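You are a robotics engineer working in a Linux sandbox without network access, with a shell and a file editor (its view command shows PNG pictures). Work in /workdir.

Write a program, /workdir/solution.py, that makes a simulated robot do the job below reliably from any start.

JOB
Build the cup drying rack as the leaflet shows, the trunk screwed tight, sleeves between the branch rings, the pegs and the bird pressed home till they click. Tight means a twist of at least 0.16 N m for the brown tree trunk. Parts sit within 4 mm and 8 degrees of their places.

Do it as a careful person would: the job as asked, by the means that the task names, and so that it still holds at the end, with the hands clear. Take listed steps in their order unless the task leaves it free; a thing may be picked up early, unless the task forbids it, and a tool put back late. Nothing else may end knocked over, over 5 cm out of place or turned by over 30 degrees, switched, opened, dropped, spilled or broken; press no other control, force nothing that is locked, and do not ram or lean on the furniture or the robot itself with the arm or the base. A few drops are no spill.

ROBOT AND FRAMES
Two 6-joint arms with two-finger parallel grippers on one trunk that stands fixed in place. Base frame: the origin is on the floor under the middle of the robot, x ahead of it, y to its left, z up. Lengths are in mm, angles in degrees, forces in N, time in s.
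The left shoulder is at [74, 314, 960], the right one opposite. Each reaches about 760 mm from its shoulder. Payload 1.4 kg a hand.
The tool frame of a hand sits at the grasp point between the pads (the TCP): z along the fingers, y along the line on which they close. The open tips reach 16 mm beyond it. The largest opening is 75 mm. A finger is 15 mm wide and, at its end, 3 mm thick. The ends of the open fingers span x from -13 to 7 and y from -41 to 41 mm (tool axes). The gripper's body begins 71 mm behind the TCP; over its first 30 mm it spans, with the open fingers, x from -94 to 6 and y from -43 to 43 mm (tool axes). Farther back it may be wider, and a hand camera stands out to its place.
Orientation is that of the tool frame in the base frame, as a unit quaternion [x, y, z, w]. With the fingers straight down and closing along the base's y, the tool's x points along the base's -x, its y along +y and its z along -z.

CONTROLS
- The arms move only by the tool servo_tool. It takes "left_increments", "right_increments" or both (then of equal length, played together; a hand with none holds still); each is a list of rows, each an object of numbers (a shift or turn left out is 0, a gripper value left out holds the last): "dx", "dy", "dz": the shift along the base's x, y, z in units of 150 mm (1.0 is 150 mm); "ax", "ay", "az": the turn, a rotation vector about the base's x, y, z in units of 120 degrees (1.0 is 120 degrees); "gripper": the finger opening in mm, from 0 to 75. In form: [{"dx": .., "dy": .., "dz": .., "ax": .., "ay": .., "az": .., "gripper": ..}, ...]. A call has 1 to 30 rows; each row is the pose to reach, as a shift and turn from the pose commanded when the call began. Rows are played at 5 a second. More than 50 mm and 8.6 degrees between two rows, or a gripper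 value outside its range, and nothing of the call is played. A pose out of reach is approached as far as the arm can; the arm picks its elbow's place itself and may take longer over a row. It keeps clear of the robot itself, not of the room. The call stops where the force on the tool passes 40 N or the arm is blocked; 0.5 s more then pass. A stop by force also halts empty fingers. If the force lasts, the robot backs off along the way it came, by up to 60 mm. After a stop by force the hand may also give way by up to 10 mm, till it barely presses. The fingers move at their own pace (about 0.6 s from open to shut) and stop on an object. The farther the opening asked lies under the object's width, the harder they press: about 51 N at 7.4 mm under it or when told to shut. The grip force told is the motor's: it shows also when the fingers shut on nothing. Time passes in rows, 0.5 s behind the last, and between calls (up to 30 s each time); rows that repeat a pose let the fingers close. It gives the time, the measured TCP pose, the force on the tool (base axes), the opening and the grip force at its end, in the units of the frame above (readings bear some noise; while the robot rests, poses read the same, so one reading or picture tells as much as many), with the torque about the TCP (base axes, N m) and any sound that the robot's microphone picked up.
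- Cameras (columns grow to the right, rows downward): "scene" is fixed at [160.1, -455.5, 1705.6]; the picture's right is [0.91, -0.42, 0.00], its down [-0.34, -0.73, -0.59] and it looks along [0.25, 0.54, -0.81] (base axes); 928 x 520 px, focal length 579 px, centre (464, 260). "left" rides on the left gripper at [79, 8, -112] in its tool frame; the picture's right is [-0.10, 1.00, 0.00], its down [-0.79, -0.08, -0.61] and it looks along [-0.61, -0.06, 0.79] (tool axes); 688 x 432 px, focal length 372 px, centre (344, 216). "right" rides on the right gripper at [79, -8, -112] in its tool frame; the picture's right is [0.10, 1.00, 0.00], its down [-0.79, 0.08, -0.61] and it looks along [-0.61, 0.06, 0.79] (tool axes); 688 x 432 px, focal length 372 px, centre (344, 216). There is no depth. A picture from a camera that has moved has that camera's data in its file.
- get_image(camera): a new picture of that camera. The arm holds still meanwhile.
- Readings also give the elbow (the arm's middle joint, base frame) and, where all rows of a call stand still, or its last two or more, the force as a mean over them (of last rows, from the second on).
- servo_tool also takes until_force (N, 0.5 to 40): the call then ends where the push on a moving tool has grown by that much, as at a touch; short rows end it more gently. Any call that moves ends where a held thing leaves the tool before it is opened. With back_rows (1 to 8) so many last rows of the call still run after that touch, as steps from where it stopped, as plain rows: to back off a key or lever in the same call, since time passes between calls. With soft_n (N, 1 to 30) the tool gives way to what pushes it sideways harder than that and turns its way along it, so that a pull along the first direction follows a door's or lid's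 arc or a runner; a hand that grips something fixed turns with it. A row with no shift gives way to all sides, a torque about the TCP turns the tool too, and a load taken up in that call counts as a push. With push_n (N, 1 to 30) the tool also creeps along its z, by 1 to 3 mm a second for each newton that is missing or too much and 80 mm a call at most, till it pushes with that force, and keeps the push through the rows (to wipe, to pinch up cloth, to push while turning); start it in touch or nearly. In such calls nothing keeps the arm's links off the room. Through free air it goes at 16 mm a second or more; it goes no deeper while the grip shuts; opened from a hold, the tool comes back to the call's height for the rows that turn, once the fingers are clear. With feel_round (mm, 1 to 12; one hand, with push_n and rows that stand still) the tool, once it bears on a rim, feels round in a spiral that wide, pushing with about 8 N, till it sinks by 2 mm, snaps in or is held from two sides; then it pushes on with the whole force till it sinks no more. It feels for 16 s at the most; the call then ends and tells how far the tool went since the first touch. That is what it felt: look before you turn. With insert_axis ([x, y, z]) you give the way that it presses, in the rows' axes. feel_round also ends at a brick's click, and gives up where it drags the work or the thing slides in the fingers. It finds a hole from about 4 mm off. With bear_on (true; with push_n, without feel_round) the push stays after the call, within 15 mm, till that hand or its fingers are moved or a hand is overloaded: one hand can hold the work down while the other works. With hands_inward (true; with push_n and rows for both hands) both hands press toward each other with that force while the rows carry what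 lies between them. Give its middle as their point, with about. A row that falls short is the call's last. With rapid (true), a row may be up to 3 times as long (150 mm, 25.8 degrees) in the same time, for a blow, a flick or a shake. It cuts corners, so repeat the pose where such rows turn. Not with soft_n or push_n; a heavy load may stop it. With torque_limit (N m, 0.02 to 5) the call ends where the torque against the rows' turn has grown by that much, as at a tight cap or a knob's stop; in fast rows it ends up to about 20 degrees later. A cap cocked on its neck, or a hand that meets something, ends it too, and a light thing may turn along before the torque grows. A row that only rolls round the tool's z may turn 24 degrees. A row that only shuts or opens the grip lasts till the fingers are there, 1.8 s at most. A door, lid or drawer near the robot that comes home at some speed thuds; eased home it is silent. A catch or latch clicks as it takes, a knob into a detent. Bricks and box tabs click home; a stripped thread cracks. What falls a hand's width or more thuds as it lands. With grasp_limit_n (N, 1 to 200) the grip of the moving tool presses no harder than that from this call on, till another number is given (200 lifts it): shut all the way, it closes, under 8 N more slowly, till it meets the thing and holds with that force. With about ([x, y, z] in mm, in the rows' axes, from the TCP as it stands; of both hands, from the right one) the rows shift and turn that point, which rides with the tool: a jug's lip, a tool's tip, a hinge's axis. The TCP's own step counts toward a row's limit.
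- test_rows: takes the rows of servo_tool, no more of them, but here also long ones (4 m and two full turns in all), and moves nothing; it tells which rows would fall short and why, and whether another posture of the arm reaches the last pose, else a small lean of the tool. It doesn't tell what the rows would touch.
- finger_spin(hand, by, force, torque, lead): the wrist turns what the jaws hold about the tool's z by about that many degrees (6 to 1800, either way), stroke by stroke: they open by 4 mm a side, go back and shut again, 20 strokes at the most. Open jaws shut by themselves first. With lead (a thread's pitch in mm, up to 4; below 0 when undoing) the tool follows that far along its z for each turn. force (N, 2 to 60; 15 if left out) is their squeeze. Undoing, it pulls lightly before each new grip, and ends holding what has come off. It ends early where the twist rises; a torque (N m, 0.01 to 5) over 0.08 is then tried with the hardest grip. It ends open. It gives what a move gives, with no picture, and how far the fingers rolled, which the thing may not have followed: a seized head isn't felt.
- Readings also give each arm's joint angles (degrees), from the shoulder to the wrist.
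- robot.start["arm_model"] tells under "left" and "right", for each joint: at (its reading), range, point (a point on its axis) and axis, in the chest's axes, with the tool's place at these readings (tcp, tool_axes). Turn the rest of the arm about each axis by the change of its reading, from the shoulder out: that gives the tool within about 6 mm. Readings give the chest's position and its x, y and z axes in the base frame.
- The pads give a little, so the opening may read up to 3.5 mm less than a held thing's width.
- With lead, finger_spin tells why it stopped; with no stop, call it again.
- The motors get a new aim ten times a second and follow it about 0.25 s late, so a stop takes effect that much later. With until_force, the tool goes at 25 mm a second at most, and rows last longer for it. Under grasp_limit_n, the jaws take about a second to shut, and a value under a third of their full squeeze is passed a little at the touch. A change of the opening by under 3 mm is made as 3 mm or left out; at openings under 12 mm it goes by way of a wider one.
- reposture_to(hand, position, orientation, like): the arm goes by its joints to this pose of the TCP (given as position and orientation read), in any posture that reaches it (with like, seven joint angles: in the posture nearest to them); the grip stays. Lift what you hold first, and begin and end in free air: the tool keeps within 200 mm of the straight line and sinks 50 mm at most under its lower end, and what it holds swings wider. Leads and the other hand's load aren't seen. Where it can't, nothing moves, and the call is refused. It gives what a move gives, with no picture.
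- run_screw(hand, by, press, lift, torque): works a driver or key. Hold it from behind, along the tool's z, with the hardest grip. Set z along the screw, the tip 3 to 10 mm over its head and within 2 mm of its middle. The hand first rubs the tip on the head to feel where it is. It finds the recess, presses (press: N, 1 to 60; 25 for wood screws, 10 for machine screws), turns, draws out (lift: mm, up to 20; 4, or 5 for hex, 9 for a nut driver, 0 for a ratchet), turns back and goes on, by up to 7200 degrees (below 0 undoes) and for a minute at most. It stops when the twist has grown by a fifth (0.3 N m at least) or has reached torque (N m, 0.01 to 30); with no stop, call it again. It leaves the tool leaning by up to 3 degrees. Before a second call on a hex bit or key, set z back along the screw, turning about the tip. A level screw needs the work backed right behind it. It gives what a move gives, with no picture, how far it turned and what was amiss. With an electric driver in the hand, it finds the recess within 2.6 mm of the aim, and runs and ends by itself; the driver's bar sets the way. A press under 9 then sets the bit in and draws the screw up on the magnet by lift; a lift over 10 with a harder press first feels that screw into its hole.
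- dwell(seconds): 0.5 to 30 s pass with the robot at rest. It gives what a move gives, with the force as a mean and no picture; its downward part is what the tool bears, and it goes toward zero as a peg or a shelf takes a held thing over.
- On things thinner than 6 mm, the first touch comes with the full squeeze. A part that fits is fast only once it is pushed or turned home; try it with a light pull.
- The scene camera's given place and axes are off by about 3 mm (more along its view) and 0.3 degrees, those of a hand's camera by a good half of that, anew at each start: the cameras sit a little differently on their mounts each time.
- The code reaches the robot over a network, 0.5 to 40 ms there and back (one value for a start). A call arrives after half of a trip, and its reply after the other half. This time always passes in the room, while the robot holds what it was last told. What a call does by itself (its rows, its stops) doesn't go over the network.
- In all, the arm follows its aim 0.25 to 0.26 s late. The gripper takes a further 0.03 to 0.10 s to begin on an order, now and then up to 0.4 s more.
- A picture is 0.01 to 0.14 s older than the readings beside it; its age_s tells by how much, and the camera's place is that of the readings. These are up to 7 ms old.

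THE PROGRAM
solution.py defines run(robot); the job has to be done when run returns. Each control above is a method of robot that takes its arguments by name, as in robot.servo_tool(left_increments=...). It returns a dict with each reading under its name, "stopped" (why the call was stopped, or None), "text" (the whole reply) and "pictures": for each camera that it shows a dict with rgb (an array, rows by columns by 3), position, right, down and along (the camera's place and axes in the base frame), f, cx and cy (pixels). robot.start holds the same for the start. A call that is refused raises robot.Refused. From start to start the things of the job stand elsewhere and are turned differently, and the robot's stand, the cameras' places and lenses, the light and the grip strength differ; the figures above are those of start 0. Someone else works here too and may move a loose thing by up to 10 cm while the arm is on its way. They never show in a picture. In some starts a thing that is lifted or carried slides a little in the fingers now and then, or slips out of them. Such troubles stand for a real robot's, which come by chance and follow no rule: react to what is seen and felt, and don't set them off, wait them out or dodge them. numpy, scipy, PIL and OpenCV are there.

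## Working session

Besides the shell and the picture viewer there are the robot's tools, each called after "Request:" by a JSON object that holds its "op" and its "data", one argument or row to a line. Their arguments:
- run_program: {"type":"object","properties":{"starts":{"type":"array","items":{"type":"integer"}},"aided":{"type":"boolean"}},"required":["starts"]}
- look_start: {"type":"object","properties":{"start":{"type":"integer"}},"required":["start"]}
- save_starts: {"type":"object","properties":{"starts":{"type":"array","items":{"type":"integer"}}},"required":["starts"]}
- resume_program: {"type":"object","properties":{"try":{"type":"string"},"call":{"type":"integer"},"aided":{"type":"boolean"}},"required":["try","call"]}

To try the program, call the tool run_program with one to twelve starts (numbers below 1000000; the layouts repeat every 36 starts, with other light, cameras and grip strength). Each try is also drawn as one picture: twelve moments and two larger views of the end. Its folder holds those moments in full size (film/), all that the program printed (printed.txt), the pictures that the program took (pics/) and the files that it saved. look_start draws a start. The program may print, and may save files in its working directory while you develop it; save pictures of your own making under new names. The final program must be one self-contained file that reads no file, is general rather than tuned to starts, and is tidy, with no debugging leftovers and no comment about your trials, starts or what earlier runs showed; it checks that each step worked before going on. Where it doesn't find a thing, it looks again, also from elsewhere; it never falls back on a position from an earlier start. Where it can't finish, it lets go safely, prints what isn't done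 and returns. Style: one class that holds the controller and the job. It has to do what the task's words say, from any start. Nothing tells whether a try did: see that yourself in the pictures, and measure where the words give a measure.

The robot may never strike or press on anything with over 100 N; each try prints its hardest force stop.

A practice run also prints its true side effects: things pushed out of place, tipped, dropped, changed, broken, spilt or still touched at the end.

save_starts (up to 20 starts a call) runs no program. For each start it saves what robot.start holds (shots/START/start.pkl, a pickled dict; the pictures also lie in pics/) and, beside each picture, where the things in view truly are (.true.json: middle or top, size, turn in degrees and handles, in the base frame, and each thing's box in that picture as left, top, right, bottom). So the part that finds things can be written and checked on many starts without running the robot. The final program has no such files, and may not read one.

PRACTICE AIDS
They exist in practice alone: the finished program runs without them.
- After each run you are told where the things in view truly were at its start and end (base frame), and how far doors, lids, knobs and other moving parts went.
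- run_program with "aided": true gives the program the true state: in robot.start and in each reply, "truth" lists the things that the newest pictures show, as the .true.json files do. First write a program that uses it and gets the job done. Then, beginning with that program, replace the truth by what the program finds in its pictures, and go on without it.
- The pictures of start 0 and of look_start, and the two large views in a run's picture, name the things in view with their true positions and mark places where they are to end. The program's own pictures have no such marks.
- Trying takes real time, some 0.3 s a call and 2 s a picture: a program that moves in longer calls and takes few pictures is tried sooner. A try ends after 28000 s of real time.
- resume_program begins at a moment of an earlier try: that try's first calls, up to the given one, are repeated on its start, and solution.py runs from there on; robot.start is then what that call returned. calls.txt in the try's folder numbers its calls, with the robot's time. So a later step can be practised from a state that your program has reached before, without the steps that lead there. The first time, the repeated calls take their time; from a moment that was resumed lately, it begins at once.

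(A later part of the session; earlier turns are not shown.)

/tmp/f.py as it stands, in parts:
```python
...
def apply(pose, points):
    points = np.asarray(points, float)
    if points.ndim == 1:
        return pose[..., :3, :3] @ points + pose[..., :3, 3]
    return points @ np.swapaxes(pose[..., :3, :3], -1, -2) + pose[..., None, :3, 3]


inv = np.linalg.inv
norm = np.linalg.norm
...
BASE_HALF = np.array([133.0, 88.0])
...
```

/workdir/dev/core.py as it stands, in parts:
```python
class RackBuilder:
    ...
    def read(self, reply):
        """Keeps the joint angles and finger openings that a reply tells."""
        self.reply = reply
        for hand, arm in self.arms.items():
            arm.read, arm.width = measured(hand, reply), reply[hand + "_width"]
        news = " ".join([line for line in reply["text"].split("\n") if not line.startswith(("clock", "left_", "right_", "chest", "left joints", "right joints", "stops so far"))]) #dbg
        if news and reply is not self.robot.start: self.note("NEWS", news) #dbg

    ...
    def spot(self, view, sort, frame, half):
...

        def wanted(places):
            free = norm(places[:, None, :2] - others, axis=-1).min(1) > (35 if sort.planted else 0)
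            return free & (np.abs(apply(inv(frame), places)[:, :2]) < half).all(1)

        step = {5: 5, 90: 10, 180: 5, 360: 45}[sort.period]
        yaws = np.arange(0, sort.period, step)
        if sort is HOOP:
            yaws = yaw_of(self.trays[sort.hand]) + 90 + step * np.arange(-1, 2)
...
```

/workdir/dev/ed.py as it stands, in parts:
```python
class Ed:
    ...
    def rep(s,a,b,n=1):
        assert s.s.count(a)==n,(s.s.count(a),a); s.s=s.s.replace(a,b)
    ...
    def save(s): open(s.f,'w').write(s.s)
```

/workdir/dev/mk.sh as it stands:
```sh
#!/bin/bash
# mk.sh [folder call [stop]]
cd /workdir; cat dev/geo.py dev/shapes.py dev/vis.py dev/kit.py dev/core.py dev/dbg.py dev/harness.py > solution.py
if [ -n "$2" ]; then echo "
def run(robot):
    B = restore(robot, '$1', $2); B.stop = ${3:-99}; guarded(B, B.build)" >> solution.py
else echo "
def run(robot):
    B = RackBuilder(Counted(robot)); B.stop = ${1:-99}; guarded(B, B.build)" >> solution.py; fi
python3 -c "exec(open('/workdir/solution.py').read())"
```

```bash
cd /workdir; ls runs/057_start1046 | head -30; grep -n "" runs/057_start1046/printed.txt | sed -n '60,130p' | cut -c1-240; cat dev/harness.py dev/dbg.py | head -150
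```

```text
calls.txt
film
film.png
log.txt
meta.pkl
o0003.jpg
o0014.jpg
o0024.jpg
o0026.jpg
o0028.jpg
o0031.jpg
o0033.jpg
o0035.jpg
o0049.jpg
o0061.jpg
o0073.jpg
o0075.jpg
o0081.jpg
o0088.jpg
o0094.jpg
o0096.jpg
o0100.jpg
o0105.jpg
o0110.jpg
o0160.jpg
o0167.jpg
o0174.jpg
o0181.jpg
o0188.jpg
o0200.jpg


import pickle, os, glob, time, traceback, io
class Counted:
    def __init__(self, robot, n=0):
        self._r, self.n, self.start, self.Refused = robot, n, robot.start, robot.Refused
    def __getattr__(self, name):
        f = getattr(self._r, name)
        def call(*a, **k):
            self.n += 1
            return f(*a, **k)
        return call
ALLK = {s[0].name: s[0] for s in LEAFLET}
class P_(pickle.Pickler):
    def persistent_id(self, o): return o.name if isinstance(o, SimpleNamespace) and hasattr(o, 'thick') and hasattr(o, 'merit') else None
class U_(pickle.Unpickler):
    def persistent_load(self, n): return ALLK[n]
T0 = time.time(); LOGF = []; META = []
def _note(self, *a):
    if not LOGF: LOGF.append(open('log.txt', 'w'))
    print('%4d' % self.robot.n, *a, file=LOGF[0], flush=True)
def _keep(self, v):
    v.n = self.robot.n; META.append({**{k: x for k, x in vars(v).items() if k not in ('rgb', 'hidden')}, 'width': self.arms[v.hand].width, 'base': self.base, 'grasp': self.held and self.held.grasp, 'kind': self.held and self.held.kind.name, 'seated': [(p.kind.name, p.seat) for p in self.seated]})
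    pickle.dump(META, open('meta.pkl', 'wb'))
def _show(self, v, items):
    cv2.imwrite('o%04d.jpg' % v.n, overlay(v, items, 1))
def _checkpoint(self, tag):
    d = {k: v for k, v in self.__dict__.items() if k not in ('robot', 'reply', 'view', 'items', 'items2', 'troubles', 'prepare')}
    P_(open(f'state_{self.robot.n}.pkl', 'wb')).dump(d); self.note('CHECKPOINT', tag, 't=%.0f' % (time.time() - T0))
RackBuilder.note, RackBuilder.keep, RackBuilder.show, RackBuilder.checkpoint, RackBuilder.stop = _note, _keep, _show, _checkpoint, 99
RackBuilder.skip = ()
def restore(robot, folder, n):
    B = RackBuilder.__new__(RackBuilder); B.__dict__.update(U_(open(f'/workdir/runs/{folder}/state_{n}.pkl', 'rb')).load())
    B.robot = Counted(robot, n); B.troubles = (RuntimeError, ValueError, robot.Refused); B.read(robot.start); return B
def guarded(B, f):
    try: f()
    except Exception as e:
        B.note('CRASH', traceback.format_exc()[-900:]); print('CRASH', B.robot.n, repr(e))
    print('seated', len(B.seated), 'calls', B.robot.n, 'real %.0f' % (time.time() - T0))
TRUTHS = []
_old_getattr = Counted.__getattr__
def _ga(self, name):
    f = _old_getattr(self, name)
    def call(*a, **k):
        r = f(*a, **k)
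        if name == 'get_image' and 'truth' in r:
            TRUTHS.append((self.n, r['truth'])); pickle.dump(TRUTHS, open('truth.pkl', 'wb'))
        return r
    return call
Counted.__getattr__ = _ga
def score(B):
    r = B.robot.get_image(camera='scene')
    if 'truth' not in r: return
    T = list(r['truth']); names = {t['name'] for t in T}
    for n, tr in TRUTHS[::-1]:
        new = [t for t in tr if t['name'] not in names]; T += new; names |= {t['name'] for t in new}
    b = [t for t in T if 'base' in t['name']][0]; base = shift(*b['centre'][:2], 0) @ turn(2, b['yaw'])
    W = {'trunk': [(*STUD, 852)], 'yellow': [(*h, 784) for h in YELLOW_HOLES], 'teal': [(*h, 807) for h in TEAL_HOLES], 'hoop': [(*h, 788) for h in HOOP_PLACES],
         'holder': [(*WELL, 779)], 'green branch': [(*STUD, 858)], 'orange': [(*STUD, 892)], 'pink': [(*STUD, 926)], 'sleeve': [(*STUD, 869), (*STUD, 903)], 'bird': [(*STUD, 944.5)]}
    bad, info = [], []
    for t in T:
        k = [k for k in W if k in t['name']]
        if not k: continue
        k = k[-1]; p = apply(inv(base), t['centre']); e = min((p - w for w in W[k]), key=norm)
        y = wrap(t['yaw'] - b['yaw'], 90) if k in ('green branch', 'orange', 'pink', 'bird', 'hoop') else 0
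        s = '%s %s y%.0f t%s' % (k[:6], e.round().astype(int).tolist(), y, t.get('tilt'))
        if k in ('green branch', 'orange', 'pink', 'bird'): info.append('%s%.0f' % (k[0], y))
        if k == 'bird': info.append(str(e.round().astype(int).tolist()))
        if norm(e) > (3.2 if k != 'bird' else 6) or abs(y) > 6 or t.get('tilt', 0) > 5: bad.append(s)
    B.note('SCORE', len(T), 'BAD' if bad else 'ok', bad, *info)


np.set_printoptions(precision=2, suppress=True, linewidth=200)
def overlay(view, items, scale=2, crop=None, hidden=None):
    im = cv2.resize(np.clip(view.rgb, 0, 255).astype('u1')[:, :, ::-1], None, fx=scale, fy=scale, interpolation=cv2.INTER_CUBIC).copy()
    allp = []
    for shape, pose in [(p, pose) for s, pose in items for p in [s] + s.insets]:
        P, N = outline(view, shape, pose, view.hidden if hidden is None else hidden)
        if not len(P): continue
        f = project(view, apply(pose, P)); allp.append(f)
        o, w = find_edges(view, f, N, 3, np.repeat(shape.colour, len(f)), 3)
        ok = (w * (abs(o) < 1.2)).max(1) > .3
        for u, k in zip((f + .5) * scale, ok):
            cv2.circle(im, (int(u[0]), int(u[1])), 1 if scale > 2 else 0, (255, 0, 255) if k else (0, 0, 255), -1)
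    if crop and allp:
        c = (np.vstack(allp).min(0) + np.vstack(allp).max(0)) / 2 * scale
        im = cv2.getRectSubPix(im, crop, (float(int(c[0])), float(int(c[1]))))
    return im
def tile(ims, cols, name='/workdir/z.png'):
    ims = list(ims)
    while len(ims) % cols: ims.append(np.zeros_like(ims[0]))
    cv2.imwrite(name, np.vstack([np.hstack(ims[i:i + cols]) for i in range(0, len(ims), cols)]))
```

```bash
cd /workdir; awk '$1>=205 && $1<=330' runs/057_start1046/log.txt | cut -c1-220 | grep -v "lined up\|dropped" | head -90; cat runs/057_start1046/printed.txt | tail -5
```

```text
 206   grip 10.5 off [-1.2  0.8 -0.3  0.  -0.3 -0.1] moved [ 0.1 -0.3  0.1]
 209   lifted held 1.00/69 by [ 0.4 -0.1 -0.3 -0.2 -0.5  0.2]
 209   enter margin 11.3 [-44.  61.  52.  42.   1.   2.]
 211     at [ 58.  -18.7  26.8] lean 0.8 held 0.97/68 by [-0.   0.   0.   0.5 -0.  -0.3] base 0.96/173 by [ 2.8 -0.1  0.4 -0.5  0.1 -0.1]
 215     at [ 72.4 -61.6  10.2] lean 0.4 held 0.94/65 by [-0.2 -0.1  0.   0.1  0.3  0. ] base 0.96/131 by [-1.5 -0.7 -0.  -0.1  0.  -0.1]
 223     at [ 70.  -59.7  -6.5] lean 1.4 held 0.91/50 by [ 0.4 -0.  -0.3 -0.4  0.   0. ] base 0.92/151 by [ 2.   3.4 -1.2  0.3 -0.2 -0.1]
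 224 NEWS heard: snap
 226   IN yellow peg attempt (0, 0) []
 229   CHECK yellow peg 0.94/96 [-0.1 -0.   0.3] lean 0.7 yaw 0.1 click True base 0.94/120 by [ 1.9 -0.5  1.4 -0.4  0.   0. ]
 229 CHECKPOINT step 2 t=550
 229 plan yellow peg [541. 116. 749.] worth 18.4 margin 9.8
 229 take yellow peg [541. 116. 749.] tilt 25 z 47 [-21.  50.  77.  28.  -3.  -6.]
 232   seen 1.00/101 [ 1.7  2.5  0.7  0.6  0.1 -0. ]
 235   grip 10.5 off [-1.  -0.2 -0.7 -0.  -0.3 -0.1] moved [0.2 0.5 0.7]
 238   lifted held 0.97/67 by [ 0.5 -0.4 -0.  -0.4 -0.6  0.1]
 238   enter margin 14.1 [-43.  49.  73.  32.  -1.  -2.]
 239 NEWS stopped in row 15 (left hand): the held thing left the tool; the commanded pose is now the measured one
 239 STOP lead [ 0.   1.5  1.  -1.5  1.   0.8] [-0.4, 0.2, 2.1]
 239 TROUBLE the left arm stopped short (stopped in row 15 (left hand): the held thing left the tool; the commanded pose is now the measured one)
 239 CHECKPOINT trouble t=572
 243 search base 1.00 314 [369.89 -76.22 765.78  -0.05   0.1   33.61]
 243 gap 12.073249397325696
 243 base off [ 0.11 -5.78  0.  ] 3.4791702429848215
 243 plan yellow peg [540. 222. 749.] worth 18.3 margin 9.2
 243 take yellow peg [540. 222. 749.] tilt 25 z 47 [-10.  44.  88.  24.  -4.  -9.]
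 245   seen 1.00/100 [ 3.9 -2.5  0.3  0.4  0.1  0. ]
 250   grip 10.8 off [ 5.4  0.1  2.9 -0.2  0.5  0.1] moved [-0.1 -0.6  0. ]
 253   lifted held 0.87/47 w0.87 by [ 0.2  0.1  0.2 -0.  -0.4 -0. ]
 253   enter margin 10.8 [-43.  49.  75.  32.  -1.  -2.]
 255     at [ 64.2 -18.   27. ] lean 0.9 held 0.88/46 by [ 0.1  0.1  0.1  0.5 -0.2 -0.1] base 0.96/169 by [ 1.5 -3.1 -0.4 -0.5  0.   0.3]
 259     at [ 69.  -25.6  11.6] lean 1.0 held 0.98/52 by [ 0.  0.  0.  0. -0. -0.] base 0.96/154 by [ 1.2  0.7  0.1 -0.  -0.1 -0. ]
 265     at [ 69.6 -18.7  -5.1] lean 1.5 held 0.89/34 by [-0.2 -0.  -0.1 -0.1  0.4  0.1] base 0.94/153 by [-1.   1.8 -1.6  0.4 -0.3 -0. ]
 266 NEWS heard: snap
 267   IN yellow peg attempt (0, 0) []
 270   CHECK yellow peg 0.91/94 [-0.3  0.1  0.9] lean 0.3 yaw 0.1 click True base 0.94/140 by [-0.5 -0.7  1.  -0.3 -0.1 -0.1]
 270 CHECKPOINT step 3 t=622
 270 plan yellow peg [541. 169. 749.] worth 17.9 margin 9.5
 270 take yellow peg [541. 169. 749.] tilt 30 z 47 [-15.  43.  91.  16.  -0.  -0.]
 272 NEWS left hand out of reach, approached as far as the arm can: row 1 (row 1: the arm can't take that pose from this posture; short by 0.0 mm and 3.0 degrees)
 272 STOP lead [ 0.  -1.7  1.  -1.8  1.2  0.8] [0.2, -0.1, -0.4]
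 272 TROUBLE the left arm stopped short (out of reach)
 272 CHECKPOINT trouble t=627
 278 search base 1.00 293 [370.35 -75.79 765.77   0.04   0.15  33.75]
 278 gap 12.073249397325696
 278 base off [-0.35 -6.21  0.  ] 3.340143430041053
 278 plan yellow peg [541. 169. 749.] worth 17.9 margin 9.5
 278 take yellow peg [541. 169. 749.] tilt 30 z 47 [-15.  43.  91.  16.  -0.  -0.]
 280   seen 0.99/107 [ 1.9 -0.9  0.7  0.2  0.2  0. ]
 285   grip 10.5 off [ 5.9  0.8  5.1 -0.1  0.6  0. ] moved [ 0.1 -1.4  0.2]
 288   lifted held 1.00/55 by [ 0.5  0.2 -0.3 -0.1 -0.5  0.2]
 288   enter margin 8.9 [-39.  40.  94.  20.  13.  24.]
 290     at [79.  62.4 29.6] lean 0.6 held 0.93/52 by [-0.8  0.1  0.5  0.3  0.3 -0.3] base 1.00/322 by [-0.4 -1.8 -0.7 -0.1 -0.1 -0. ]
 294     at [69.  15.4  8.5] lean 1.9 held 1.00/56 by [ 0.3 -0.  -0.1  0.  -0.2  0.1] base 0.99/253 by [ 1.1 -0.1  0.4 -0.  -0.   0.1]
 310     at [70.1 20.8 -6.1] lean 1.1 held 0.89/33 by [ 0.  -0.2 -0.2 -0.   0.   0. ] base 0.97/255 by [ 2.2  2.2 -2.   0.5 -0.2  0.3]
 311 NEWS heard: snap
 313   IN yellow peg attempt (0, 0) []
 316   CHECK yellow peg 0.93/102 [-0.4  0.1  0.3] lean 1.0 yaw 0.1 click True base 0.99/221 by [ 0.6 -0.8  0.7 -0.2  0.   0.1]
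 316 CHECKPOINT step 4 t=701
 325 plan yellow peg [437. -32. 765.] worth 15.8 margin 2.7
 325 take yellow peg [437. -32. 765.] tilt 25 z 47 [-40.  47.  78.  33.  12.  28.]
 327   seen 0.85/81 [  1.1 -13.5  -1.7  -0.9   0.2   0. ]
The rack is built.
seated 20 calls 1250 real 2338
```

```bash
cd /workdir; for d in runs/0[3-5]*; do [ -f $d/log.txt ] || continue; a=$(grep -c "SLID" $d/log.txt); b=$(grep -c "NEWS.*left the tool" $d/log.txt); c=$(grep -c "slipped out" $d/log.txt); t=$(grep -c " take " $d/log.txt); [ $t -gt 15 ] && echo "$(basename $d) slid=$a left=$b so=$c takes=$t"; done | awk '{split($2,a,"="); split($3,b,"="); n++; if (a[2]>0||b[2]>0) print} END {print n}' | column -c 200; grep -l "left the tool" runs/*/calls.txt runs/*/log.txt 2>/dev/null
```

```text
runs/041_start57/log.txt
runs/057_start1046/log.txtbash: column: command not found
```

```bash
cd /workdir; grep -n -B6 -A14 "NEWS.*left the tool" runs/041_start57/log.txt | cut -c1-200 | grep -v "lined up\|dropped"; head -5 runs/054_start1008/calls.txt; ls runs/054_start1008 | head
```

```text
342- 624 plan green ring [ 606. -141.  749.] worth 16.8 margin 9.2
343- 624 take green ring [ 606. -141.  749.] tilt 30 z 21 [19. 65. 55. 36. 19. 36.]
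344- 626   seen 0.97/411 [-4.5  0.8  0.2 -0.8  0.1 -0.3]
345- 629   grip 24.8 off [-3.2  2.2 -3.3 -0.3 -0.2  0. ] moved [-0.4 -0.1  0. ]
346- 632   lifted held 0.96/289 by [-0.6  2.   0.5 -0.1 -0.  -0.5] sw -0.3
347- 632   enter margin 8.5 [49. 43. 52. 54. -0. -0.]
348: 633 NEWS heard: thud stopped in row 6 (right hand): the held thing left the tool; the commanded pose is now the measured one
349- 633 STOP lead [ 29.2  10.3 -30.7  15.7 -20.5 -37.2] [-3.1, -1.5, -1.3]
350- 633 TROUBLE the right arm stopped short (stopped in row 6 (right hand): the held thing left the tool; the commanded pose is now the measured one)
351- 633 CHECKPOINT trouble t=1209
352- 636 search base 1.00 116 [429.12  71.58 767.23   0.34   0.45  49.14]
353- 638 plan green ring [ 558. -158.  749.] worth 16.8 margin 9.2
354- 638 take green ring [ 558. -158.  749.] tilt 30 z 21 [19. 52. 80. 24. 19. 36.]
355- 640   seen 0.96/331 [ 0.8 -1.9  0.6 -0.7  0.3 -0.4]
356- 643   grip 26.7 off [-1.4  0.3 -1.4  0.   0.1 -0. ] moved [-0.2 -0.1  0.3]
357- 646   lifted held 0.96/262 by [-0.5  1.3  0.2  0.1 -0.   0.3] sw -0.3
358- 646   enter margin 8.2 [49. 44. 51. 55.  0.  0.]
359- 648     at [ 16.4  39.7 195.3] lean 0.8 held 0.98/266 by [ 0.  -0.1 -0.  -0.1 -0.1  0.1] sw -0.6 base 0.92/23 tru 0.96/80 by [ 3.5 -1.9  3.7  0.3 -0.6 -0.5]
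360- 652     at [ 13.5  36.6 176.4] lean 0.8 held 0.98/269 by [-0.   0.  -0.1  0.1  0.   0. ] sw -0.6 base 1.00/24 tru 1.00/97 by [-2.3 -1.   0.1 -0.2  0.1 -0.2]
1 2.1 s servo_tool
2 6.7 s servo_tool
3 6.7 s get_image
4 10.8 s servo_tool
5 10.8 s get_image
calls.txt
film
film.png
pics
printed.txt
solution.py
```

```bash
cd /workdir; for d in runs/0[3-5]*; do [ -f $d/log.txt ] || continue; a=$(grep -c "SLID" $d/log.txt); b=$(grep -c "NEWS.*left the tool" $d/log.txt); c=$(grep -c "slipped out" $d/log.txt); t=$(grep -c " take " $d/log.txt); [ $t -gt 15 ] && echo "$(basename $d) $a $b $c"; done > /tmp/sl.txt; wc -l /tmp/sl.txt; awk '$2>0||$3>0||$4>0' /tmp/sl.txt | tr '\n' ';'; echo; grep -h "SLID" runs/05*/log.txt runs/04[6-9]*/log.txt | cut -c1-170 | head -60; sed -n '/ 646 /,$p' runs/041_start57/log.txt | grep "CHECK \|TROUBLE\|SCORE\|GAVE" | cut -c1-200; tail -3 runs/041_start57/printed.txt
```

```text
88 /tmp/sl.txt
036_start11 2 0 0;036_start14 2 0 0;036_start16 2 0 0;036_start19 4 0 0;036_start4 2 0 0;036_start5 2 0 0;036_start7 3 0 0;039_start38 1 0 0;039_start40 1 0 0;039_start43 2 0 0;039_start45 3 0 0;039_start48 1 0 0;039_start49 2 0 0;039_start52 2 0 0;039_start62 1 0 0;039_start64 4 0 1;041_start38 1 0 0;041_start39 4 0 0;041_start45 2 0 0;041_start50 7 0 0;041_start51 5 0 0;041_start52 4 0 0;041_start55 2 0 0;041_start57 6 1 0;041_start62 3 0 0;041_start64 2 0 0;041_start69 4 0 0;042_start39 3 0 0;042_start45 4 0 0;042_start46 1 0 0;042_start47 5 0 0;042_start50 4 0 0;042_start52 4 0 0;042_start53 3 0 0;042_start57 4 0 0;042_start58 2 0 0;042_start68 7 0 0;042_start69 2 0 0;042_start70 4 0 0;046_start47 3 0 0;046_start57 3 0 0;046_start72 1 0 0;046_start73 3 0 0;046_start76 2 0 0;046_start77 1 0 0;046_start78 1 0 0;046_start84 1 0 0;047_start101 3 0 0;047_start103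 1 0 0;047_start107 1 0 0;047_start79 1 0 0;047_start80 3 0 0;047_start90 1 0 0;047_start95 2 0 0;047_start97 1 0 0;053_start218 1 0 0;053_start219 2 0 0;053_start221 1 0 0;053_start222 1 0 0;053_start225 2 0 0;053_start227 1 0 0;053_start228 1 0 0;053_start237 1 0 0;057_start1019 4 0 0;057_start1020 2 0 0;057_start1021 1 0 0;057_start1025 1 0 0;057_start1027 3 0 0;057_start1029 2 0 0;057_start1046 3 1 0;057_start1047 6 0 0;
 525     at [-86.6  -4.5 -14.1] lean 2.8 held 0.76/78 w0.92 SLID by [ -2.1  -3.5 -10.5  -1.7   0.6  -1.5] base 0.95/96 by [ 0.4  0.4 -0.5 -0.1 -0.2  0.1]
 354   lifted held 0.73/82 w0.98 SLID by [-2.6  0.3 -3.  -0.1 -0.   0. ]
 745   lifted held 0.75/120 w0.94 SLID by [-1.9  0.3  0.4  1.7  5.4 -4.1]
 578   lifted held 0.02/5 w0.82 SLID by [ 0.1  0.8  3.1 13.8 -0.7  0.4]
 631   lifted held 0.27/60 w0.98 SLID by [-1.6  1.6 -0.7  1.4 12.1  2.8]
 695   lifted held 0.19/30 w0.69 SLID by [ 0.1 -5.5  3.7 -9.2  3.6 -1.8]
 713   lifted held 0.17/27 w0.87 SLID by [-1.3 -1.6  2.1  5.3  1.3  1.4]
 448   lifted held 0.80/90 w0.96 SLID by [-3.1  0.9 -2.6 -0.1  0.5  0.4]
 669   lifted held 0.17/38 w0.96 SLID by [-0.4 -0.1  2.2 -1.8  9.9  3.7]
 403   lifted held 0.89/93 w0.99 SLID by [-2.6 -0.7 -1.8 -0.5 -0.9  0.4]
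 311   lifted held 0.69/55 w0.99 SLID by [-0.5  1.4 -4.  -0.1 -0.7  0.5]
 379   lifted held 0.84/95 w0.99 SLID by [-3.3  2.5 -1.9  0.7  0.3 -0.4]
 407   lifted held 0.75/86 w0.96 SLID by [ 0.2  1.6 -5.9 -0.  -1.1 -1.1]
 765     at [ 11.8  35.5 139. ] lean 24.9 held 0.54/38 w0.76 SLID by [-1.3 -0.4 -3.1  1.4 20.3 -0.2] base 1.00/27 tru 0.86/74 gre 0.88/328 by [-0.8 -1.1 -0.5 -0.2  0.   0
  97   lifted held 0.80/102 w0.98 SLID by [ 9.   0.2 -3.8  0.3 -7.6  1.6]
 117   lifted held 0.81/103 w0.99 SLID by [ 12.5  -1.6  -4.7  -0.9 -10.2   1.8]
 697   lifted held 0.50/115 w0.95 SLID by [-0.   0.4  1.3  5.5  2.3  2.6]
 769   lifted held 0.30/47 w0.98 SLID by [ 0.  -2.2  1.9  4.5  1.2 -3.9]
 280   lifted held 0.87/48 w1.00 SLID by [ 6.2  0.2 -4.3  0.9 -4.8  0.2]
 282     at [85.2 66.5 39.2] lean 1.7 held 0.72/39 w0.89 SLID by [-7.4 -0.1  7.1 -0.3  2.4 -0.2] base 0.99/316 by [-2.8  1.3 -1.5  0.  -0.4 -0.3]
 741   lifted held 0.65/100 w0.93 SLID by [-0.1 -0.1  0.9  5.1  1.7  5.7]
 730     at [ 13.8  35.2 140.3] lean 23.6 held 0.55/36 w0.79 SLID by [ 0.7 -1.3 -3.7 -2.3 19.4  0.3] base 0.87/20 tru 0.98/88 gre 0.88/334 by [-0.3  1.6 -2.   0.4 -0.2  0
 746   lifted held 0.22/45 w0.81 SLID by [ 0.4  1.3  1.1  9.7 -0.2  1.2]
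 334   lifted held 0.67/18 w0.87 SLID by [-0.1 -0.1 -3.6 -1.5 -0.5  0.5]
 791     at [69.5 64.1  0.9] lean 0.9 held 0.76/51 w0.92 SLID by [-1.2  4.   6.3 -2.3 -0.4  0.4] base 0.99/239 by [ 0.7  1.9 -1.6 -0.7 -0.9  0. ]
1140   lifted held 0.53/112 w0.97 SLID by [ 2.9 -0.1  1.2 -0.5  0.5  5.8]
 328     at [70.2 20.7 -2.3] lean 2.0 held 0.79/45 w0.91 SLID by [-1.   0.2  1.5 -0.1 -2.3  0.1] base 1.00/262 by [ 1.5  2.1 -2.9  0.4 -0.1  0.4]
 377   lifted held 0.83/96 w0.94 SLID by [-4.8 -1.7 -0.6 -1.5  2.2  0.8]
 705   lifted held 0.16/42 w0.82 SLID by [-1.3  1.   1.4  0.8  8.8 -0.6]
 761   lifted held 0.22/50 w0.94 SLID by [ 1.   0.5  2.   9.5 -0.5 -0.5]
 832   lifted held 0.34/53 w0.92 SLID by [ 1.  -1.   1.6  6.4 -0.2 -0.1]
 873   lifted held 0.70/40 w0.88 SLID by [ 2.6  2.3 -0.  -3.  -1.8 24.9]
 329   lifted held 0.76/82 w0.94 SLID by [ 6.5  1.7 -0.3  0.2 -2.7 -0.7] sw -0.0
 424     at [112.8 -25.1  12.9] lean 0.5 held 0.80/85 w0.93 SLID by [-1.7  0.   2.   0.   0.9 -0.3] sw 0.0 base 1.00/84 by [ 0.7  0.2 -0.   0.   0.   0.1]
 439     at [111.9 -20.4  -5.3] lean 2.6 held 0.82/72 w0.92 SLID by [-1.6  0.   3.2  0.3  0.3 -0.6] sw 0.1 base 0.94/97 by [-0.5  2.4 -3.3  0.1 -0.3  0.3]
 804   lifted held 0.16/37 w0.96 SLID by [-0.6 -0.4  2.2  0.3  8.9 -1.8] sw -0.2
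 897   lifted held 0.80/103 w0.93 SLID by [-0.5 -3.4  0.1  2.6  1.7 -2.2] sw -0.0
 927   lifted held 0.64/27 w1.00 SLID by [ 1.5  0.5  2.  -0.1  0.5  6.8] sw -0.0
 795   lifted held 0.15/33 w0.96 SLID by [ 0.3 -0.9  2.8 10.  -1.7  0.5] sw -0.2
 661   lifted held 0.45/114 w0.94 SLID by [-1.8 -2.8  0.8 -1.   0.4  4.8] sw -0.1
 720   lifted held 0.16/34 w0.92 SLID by [ 0.1 -1.7  3.3  0.6 12.6 -0.2] sw -0.0
 779   lifted held 0.78/125 w0.92 SLID by [ 2.9 -1.9  0.9 -0.5  0.8  0.2] sw -0.2
 669   lifted held 0.50/108 w0.97 SLID by [ 4.2  1.7  0.1  0.4  0.1 -1.2] sw -0.2
 724   lifted held 0.82/131 w0.93 SLID by [ 2.2  1.7  0.9  0.4  1.4 -0.6] sw -0.3
 622     at [ 14.1  35.5 147.6] lean 2.4 held 0.67/50 w0.84 SLID by [ 0.8  0.1  0.   2.5 -5.8  0.2] sw 0.1 base 0.95/39 tru 0.83/44 gre 0.90/322 by [-2.1  0.6 -0.4  0.2  
 669   lifted held 0.05/8 w1.00 SLID by [ 2.2  0.4  4.   1.9  8.6 -1.9] sw -0.2
 750   lifted held 0.82/127 w0.98 SLID by [ 2.2 -0.9  0.3 -1.9  3.5 -0.5] sw -0.0
  80     at [22.5 38.1  6.9] lean 7.5 held 0.53/70 w0.86 SLID by [17.6  2.8  2.3  1.7 -9.4  1. ] sw -0.2 base 1.00/210 by [-0.6  0.6 -1.5 -0.   0.2  0. ]
 618   lifted held 0.24/53 w0.97 SLID by [ 0.9 -0.8  1.8  8.6  0.8  3.4] sw -0.3
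 676   lifted held 0.20/34 w0.94 SLID by [ 3.1  1.2  1.9  0.4  4.3 -4.6] sw -0.3
 733   lifted held 0.23/37 w0.94 SLID by [-1.4  0.3  3.1  0.4 11.7 -0.5] sw 0.0
 730   lifted held 0.35/56 w0.96 SLID by [ 2.1 -2.3  1.2  3.6 -1.5 -0.6] sw -0.3
 802   lifted held 0.73/46 w0.89 SLID by [ 0.9 -0.6  2.5  0.5  8.6 20.3] sw 0.1
  59   lifted held 0.44/61 w1.00 SLID by [14.1 -0.6  6.   0.2 -2.7  1.6] sw -0.6
 620   lifted held 0.27/70 w0.98 SLID by [ 0.6  0.7  1.1  0.6  6.  -0.9] sw -0.4
 740   lifted held 0.72/112 w0.93 SLID by [ 0.7  0.   1.6  5.1 -0.9  2.7] sw -0.4
 567   lifted held 0.84/222 w0.95 SLID by [ 0.1  1.5 -0.9  4.5  0.8  3.5] sw -0.2
 513     at [-110.8    2.6    2. ] lean 3.0 held 0.76/130 w0.90 SLID by [-0.3  2.2 -6.3  3.5 -0.5 -1. ] sw -0.1 base 1.00/71 by [-1.4  0.3  0.4  0.1  0.  -0.4]
 644   lifted held 0.26/57 w0.94 SLID by [-0.4  1.5  0.7  2.2 10.6 -1. ] sw -0.1
  58   lifted held 0.87/111 w1.00 SLID by [-1.6  1.1 -6.4  0.4  0.1 -0.8] sw -0.2
 663   CHECK green ring 0.91/382 [ 0.2 -0.2 -0.6] lean 0.3 yaw -0.4 click False base 1.00/21 tru 0.95/140 by [ 1.  -0.2  1.7  0.1  0.   0.1]
 711   CHECK sleeve 0.75/82 [ 0.1  0.2 -0.5] lean 0.8 yaw 0.1 click False base 1.00/28 tru 0.91/93 gre 0.97/296 by [0.6 0.1 0.2 0.4 0.3 0.1]
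 745   CHECK orange ring 0.91/337 [ 0.5 -0.3  0.7] lean 0.7 yaw 0.2 click False base 0.00/0 tru 0.96/76 gre 0.72/23 sle 0.00/0 by [ 2.9 -1.7  0.9  0.2 -0.  -0.6]
 755 TROUBLE a pose is out of the right arm's reach
 760 TROUBLE a pose is out of the right arm's reach
 764 TROUBLE a pose is out of the right arm's reach
 768 TROUBLE a pose is out of the right arm's reach
 772 TROUBLE a pose is out of the right arm's reach
 772 GAVE UP 17
 813   CHECK pink ring 0.19/59 [-0.4 -0.6 -5.4] lean 1.0 yaw -3.4 click False base 0.00/0 tru 0.00/0 gre 0.27/20 sle 0.00/0 ora 0.76/78 by [ 1.5 -0.3 -0.6  0.1  0.  -0.3]
 815   CHECK pink ring 0.25/48 [-0.2  0.4 -4.2] lean 0.3 yaw -27.2 click False base 1.00/41 tru 0.62/30 gre 0.86/118 sle 1.00/16 ora 0.91/91 by [ 2.1  0.9  0.5 -0.1  0.   0.5]
 817   CHECK pink ring 0.19/30 [-0.1 -0.3 -7.6] lean 1.7 yaw -17.1 click False base 1.00/41 tru 0.48/24 gre 0.94/129 sle 1.00/16 ora 0.93/121 by [ 0.2  1.   0.9 -0.1 -0.2 -0.1]
 877   CHECK bird 0.96/101 [-0.3  0.3  1.4] lean 0.9 yaw 1.2 click True base 0.00/0 tru 0.00/0 gre 0.94/30 sle 0.00/0 ora 0.80/106 pin 0.07/13 by [ 5.1  0.8  0.8  0.1 -0.3 -0.1]
 879 SCORE 16 BAD ['sleeve [-287, -295, -110] y0 t0', 'pink [1, -1, -20] y0 t0'] g-1 o-1 p0
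GAVE UP 17 a pose is out of the right arm's reach
['the pink ring was put in, but not seen to sit right']
seated 20 calls 879 real 1632
```

```bash
cd /workdir/dev; cp core.py core_057.py; python3 - <<'E'
exec(open('ed.py').read())
e=Ed('core.py')
e.rep('''        def wanted(places):
            free = norm(places[:, None, :2] - others, axis=-1).min(1) > (35 if sort.planted else 0)
            return free & (np.abs(apply(inv(frame), places)[:, :2]) < half).all(1)
''','''        def wanted(places):
            inside = (np.abs(apply(inv(frame), places)[:, :2]) < half).all(1)
            # A part with pins stands only in holes, and one in the base's holes is seated.
            off_base = (np.abs(apply(inv(self.base), places)[:, :2]) > BASE_HALF + 10).any(1)
            free = off_base & (norm(places[:, None, :2] - others, axis=-1).min(1) > 35)
            return inside & free if sort.planted else inside
''')
e.save()
E
cd /workdir; dev/mk.sh 057_start1046 239; cat dev/ed.py; cat dev/ex.sh; cat dev/ov.sh; cat dev/S.py dev/M.py
```

```text
class Ed:
    def __init__(s,f): s.f='/workdir/dev/'+f; s.s=open(s.f).read()
    def rep(s,a,b,n=1):
        assert s.s.count(a)==n,(s.s.count(a),a); s.s=s.s.replace(a,b)
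    def span(s,a,b,new):
        assert s.s.count(a)==1,(s.s.count(a),a)
        i=s.s.index(a); j=s.s.index(b,i+1) if b else len(s.s); s.s=s.s[:i]+new+s.s[j:]
    def save(s): open(s.f,'w').write(s.s)
#!/bin/bash
# ex.sh file folder call : experiment on a restored state
cd /workdir; cat dev/geo.py dev/shapes.py dev/vis.py dev/kit.py dev/core.py dev/dbg.py dev/harness.py $1 > solution.py
echo "
def run(robot):
    B = restore(robot, '$2', $3); guarded(B, lambda: exp(B))" >> solution.py
python3 -c "exec(open('/workdir/solution.py').read())"
#!/bin/bash
for d in /workdir/runs/$1_start*; do echo "== ${d##*/}"; grep -E "TROUBLE|GAVE|SCORE|CRASH|NEWS" $d/log.txt | grep -v "heard: snap$" | sed 's/  */ /g' | cut -c1-${2:-130} | uniq -f1; done
exec(''.join(open(f'/workdir/dev/{n}.py').read() for n in ('geo','shapes','vis','kit','core','dbg','harness')))
RackBuilder.note=lambda self,*a: print(*a)
RackBuilder.show=lambda *a: None
def state(folder,n):
    B = RackBuilder.__new__(RackBuilder); B.__dict__.update(U_(open(f'/workdir/runs/{folder}/state_{n}.pkl', 'rb')).load()); return B
import pickle,glob,time,sys,json
exec(''.join(open(f'/workdir/dev/{n}.py').read() for n in ('geo','shapes','vis','kit','dbg')))
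ALLK = {s[0].name: s[0] for s in LEAFLET}
def mviews(folder):
    M=pickle.load(open(f'/workdir/runs/{folder}/meta.pkl','rb'))
    files=sorted((f for f in glob.glob(f'/workdir/runs/{folder}/pics/*.png') if not os.path.basename(f).startswith('000') and 'scene' not in f),key=lambda f:int(os.path.basename(f).split('_')[0]))
    files=files[-len(M):]
    out={}
    for m,f in zip(M,files):
        v=SimpleNamespace(**m); v.file=f; out[v.n]=v
    return out
import os
def ld(v):
    v.raw=cv2.imread(v.file)[:,:,::-1]
    v.rgb=cv2.GaussianBlur(v.raw.astype('f4'),(0,0),0.7); v.hidden=np.zeros(v.rgb.shape[:2],'u1'); v.hidden=paint(v,hand_solids(v.width),v.tool,5); return v
def bgr(v,s=1): return cv2.resize(np.clip(v.rgb,0,255).astype('u1')[:,:,::-1],None,fx=s,fy=s,interpolation=cv2.INTER_AREA)
```

Request:
{"op": "resume_program", "data": {
  "try": "057_start1046",
  "call": 239,
  "aided": true
}}

```text
start 1046: the program ran to its end; ended at 815 s after 203 calls; force stops 0; side effects: none; picture: runs/058_start1046/film.png
truly, at the start (base frame, mm): green rack base middle [440.0, -49.0, 763.0], turned -179.0 degrees; white plate hoop middle [406.0, 260.0, 784.0], turned -90.0 degrees; white plate hoop middle [406.0, 220.0, 784.0], turned -90.0 degrees; white plate hoop middle [406.0, 180.0, 784.0], turned -90.0 degrees; white plate hoop middle [406.0, 140.0, 784.0], turned -90.0 degrees; blue spoon holder middle [342.0, -283.0, 775.0], turned 89.0 degrees; large green branch ring middle [537.0, -301.0, 762.0], turned 89.0 degrees; brown trunk sleeve middle [374.0, -381.0, 759.0], turned -86.0 degrees; medium orange branch ring middle [435.0, -295.0, 762.0], turned 89.0 degrees; brown trunk sleeve middle [386.0, -444.0, 759.0], turned 89.0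 degrees; small pink branch ring middle [462.0, -404.0, 762.0], turned -176.0 degrees; short yellow peg middle [526.0, 275.0, 780.0], turned 90.0 degrees; short yellow peg middle [526.0, 225.0, 780.0], turned 90.0 degrees; short yellow peg middle [526.0, 175.0, 780.0], turned 90.0 degrees; short yellow peg middle [526.0, 125.0, 780.0], turned 90.0 degrees; tall teal peg middle [576.0, 275.0, 803.0], turned 90.0 degrees
truly, at the end (base frame, mm): green rack base middle [360.0, -70.0, 763.0], turned 35.0 degrees; white plate hoop middle [406.0, 261.0, 784.0], turned -90.0 degrees; white plate hoop middle [406.0, 221.0, 784.0], turned -90.0 degrees; white plate hoop middle [406.0, 181.0, 784.0], turned -90.0 degrees; white plate hoop middle [406.0, 141.0, 784.0], turned -90.0 degrees; blue spoon holder middle [342.0, -283.0, 775.0], turned 89.0 degrees; large green branch ring middle [537.0, -301.0, 762.0], turned 89.0 degrees; brown trunk sleeve middle [374.0, -381.0, 759.0], turned -86.0 degrees; medium orange branch ring middle [435.0, -295.0, 762.0], turned 89.0 degrees; brown trunk sleeve middle [386.0, -444.0, 759.0], turned 89.0 degrees; small pink branch ring middle [462.0, -404.0, 762.0], turned -176.0 degrees; short yellow peg middle [452.0, -79.0, 784.0], turned 50.0 degrees; short yellow peg middle [429.0, -47.0, 785.0], turned 49.0 degrees; short yellow peg middle [406.0, -14.0, 784.0], turned 35.0 degrees; short yellow peg middle [498.0, 67.0, 752.0], turned 48.0 degrees; tall teal peg middle [576.0, 276.0, 803.0], turned 90.0 degrees
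Not done or not sure: no yellow peg was found; not put in: yellow peg, teal peg, teal peg, teal peg, teal peg, hoop, hoop, hoop, hoop, holder, green ring, sleeve, orange ring, sleeve, pink ring, bird
seated 4 calls 442 real 571
```

```bash
cd /workdir; dev/mk.sh; df -h /workdir | tail -1
```

```text
/dev/vda        252G   13G   69G  16% /
```

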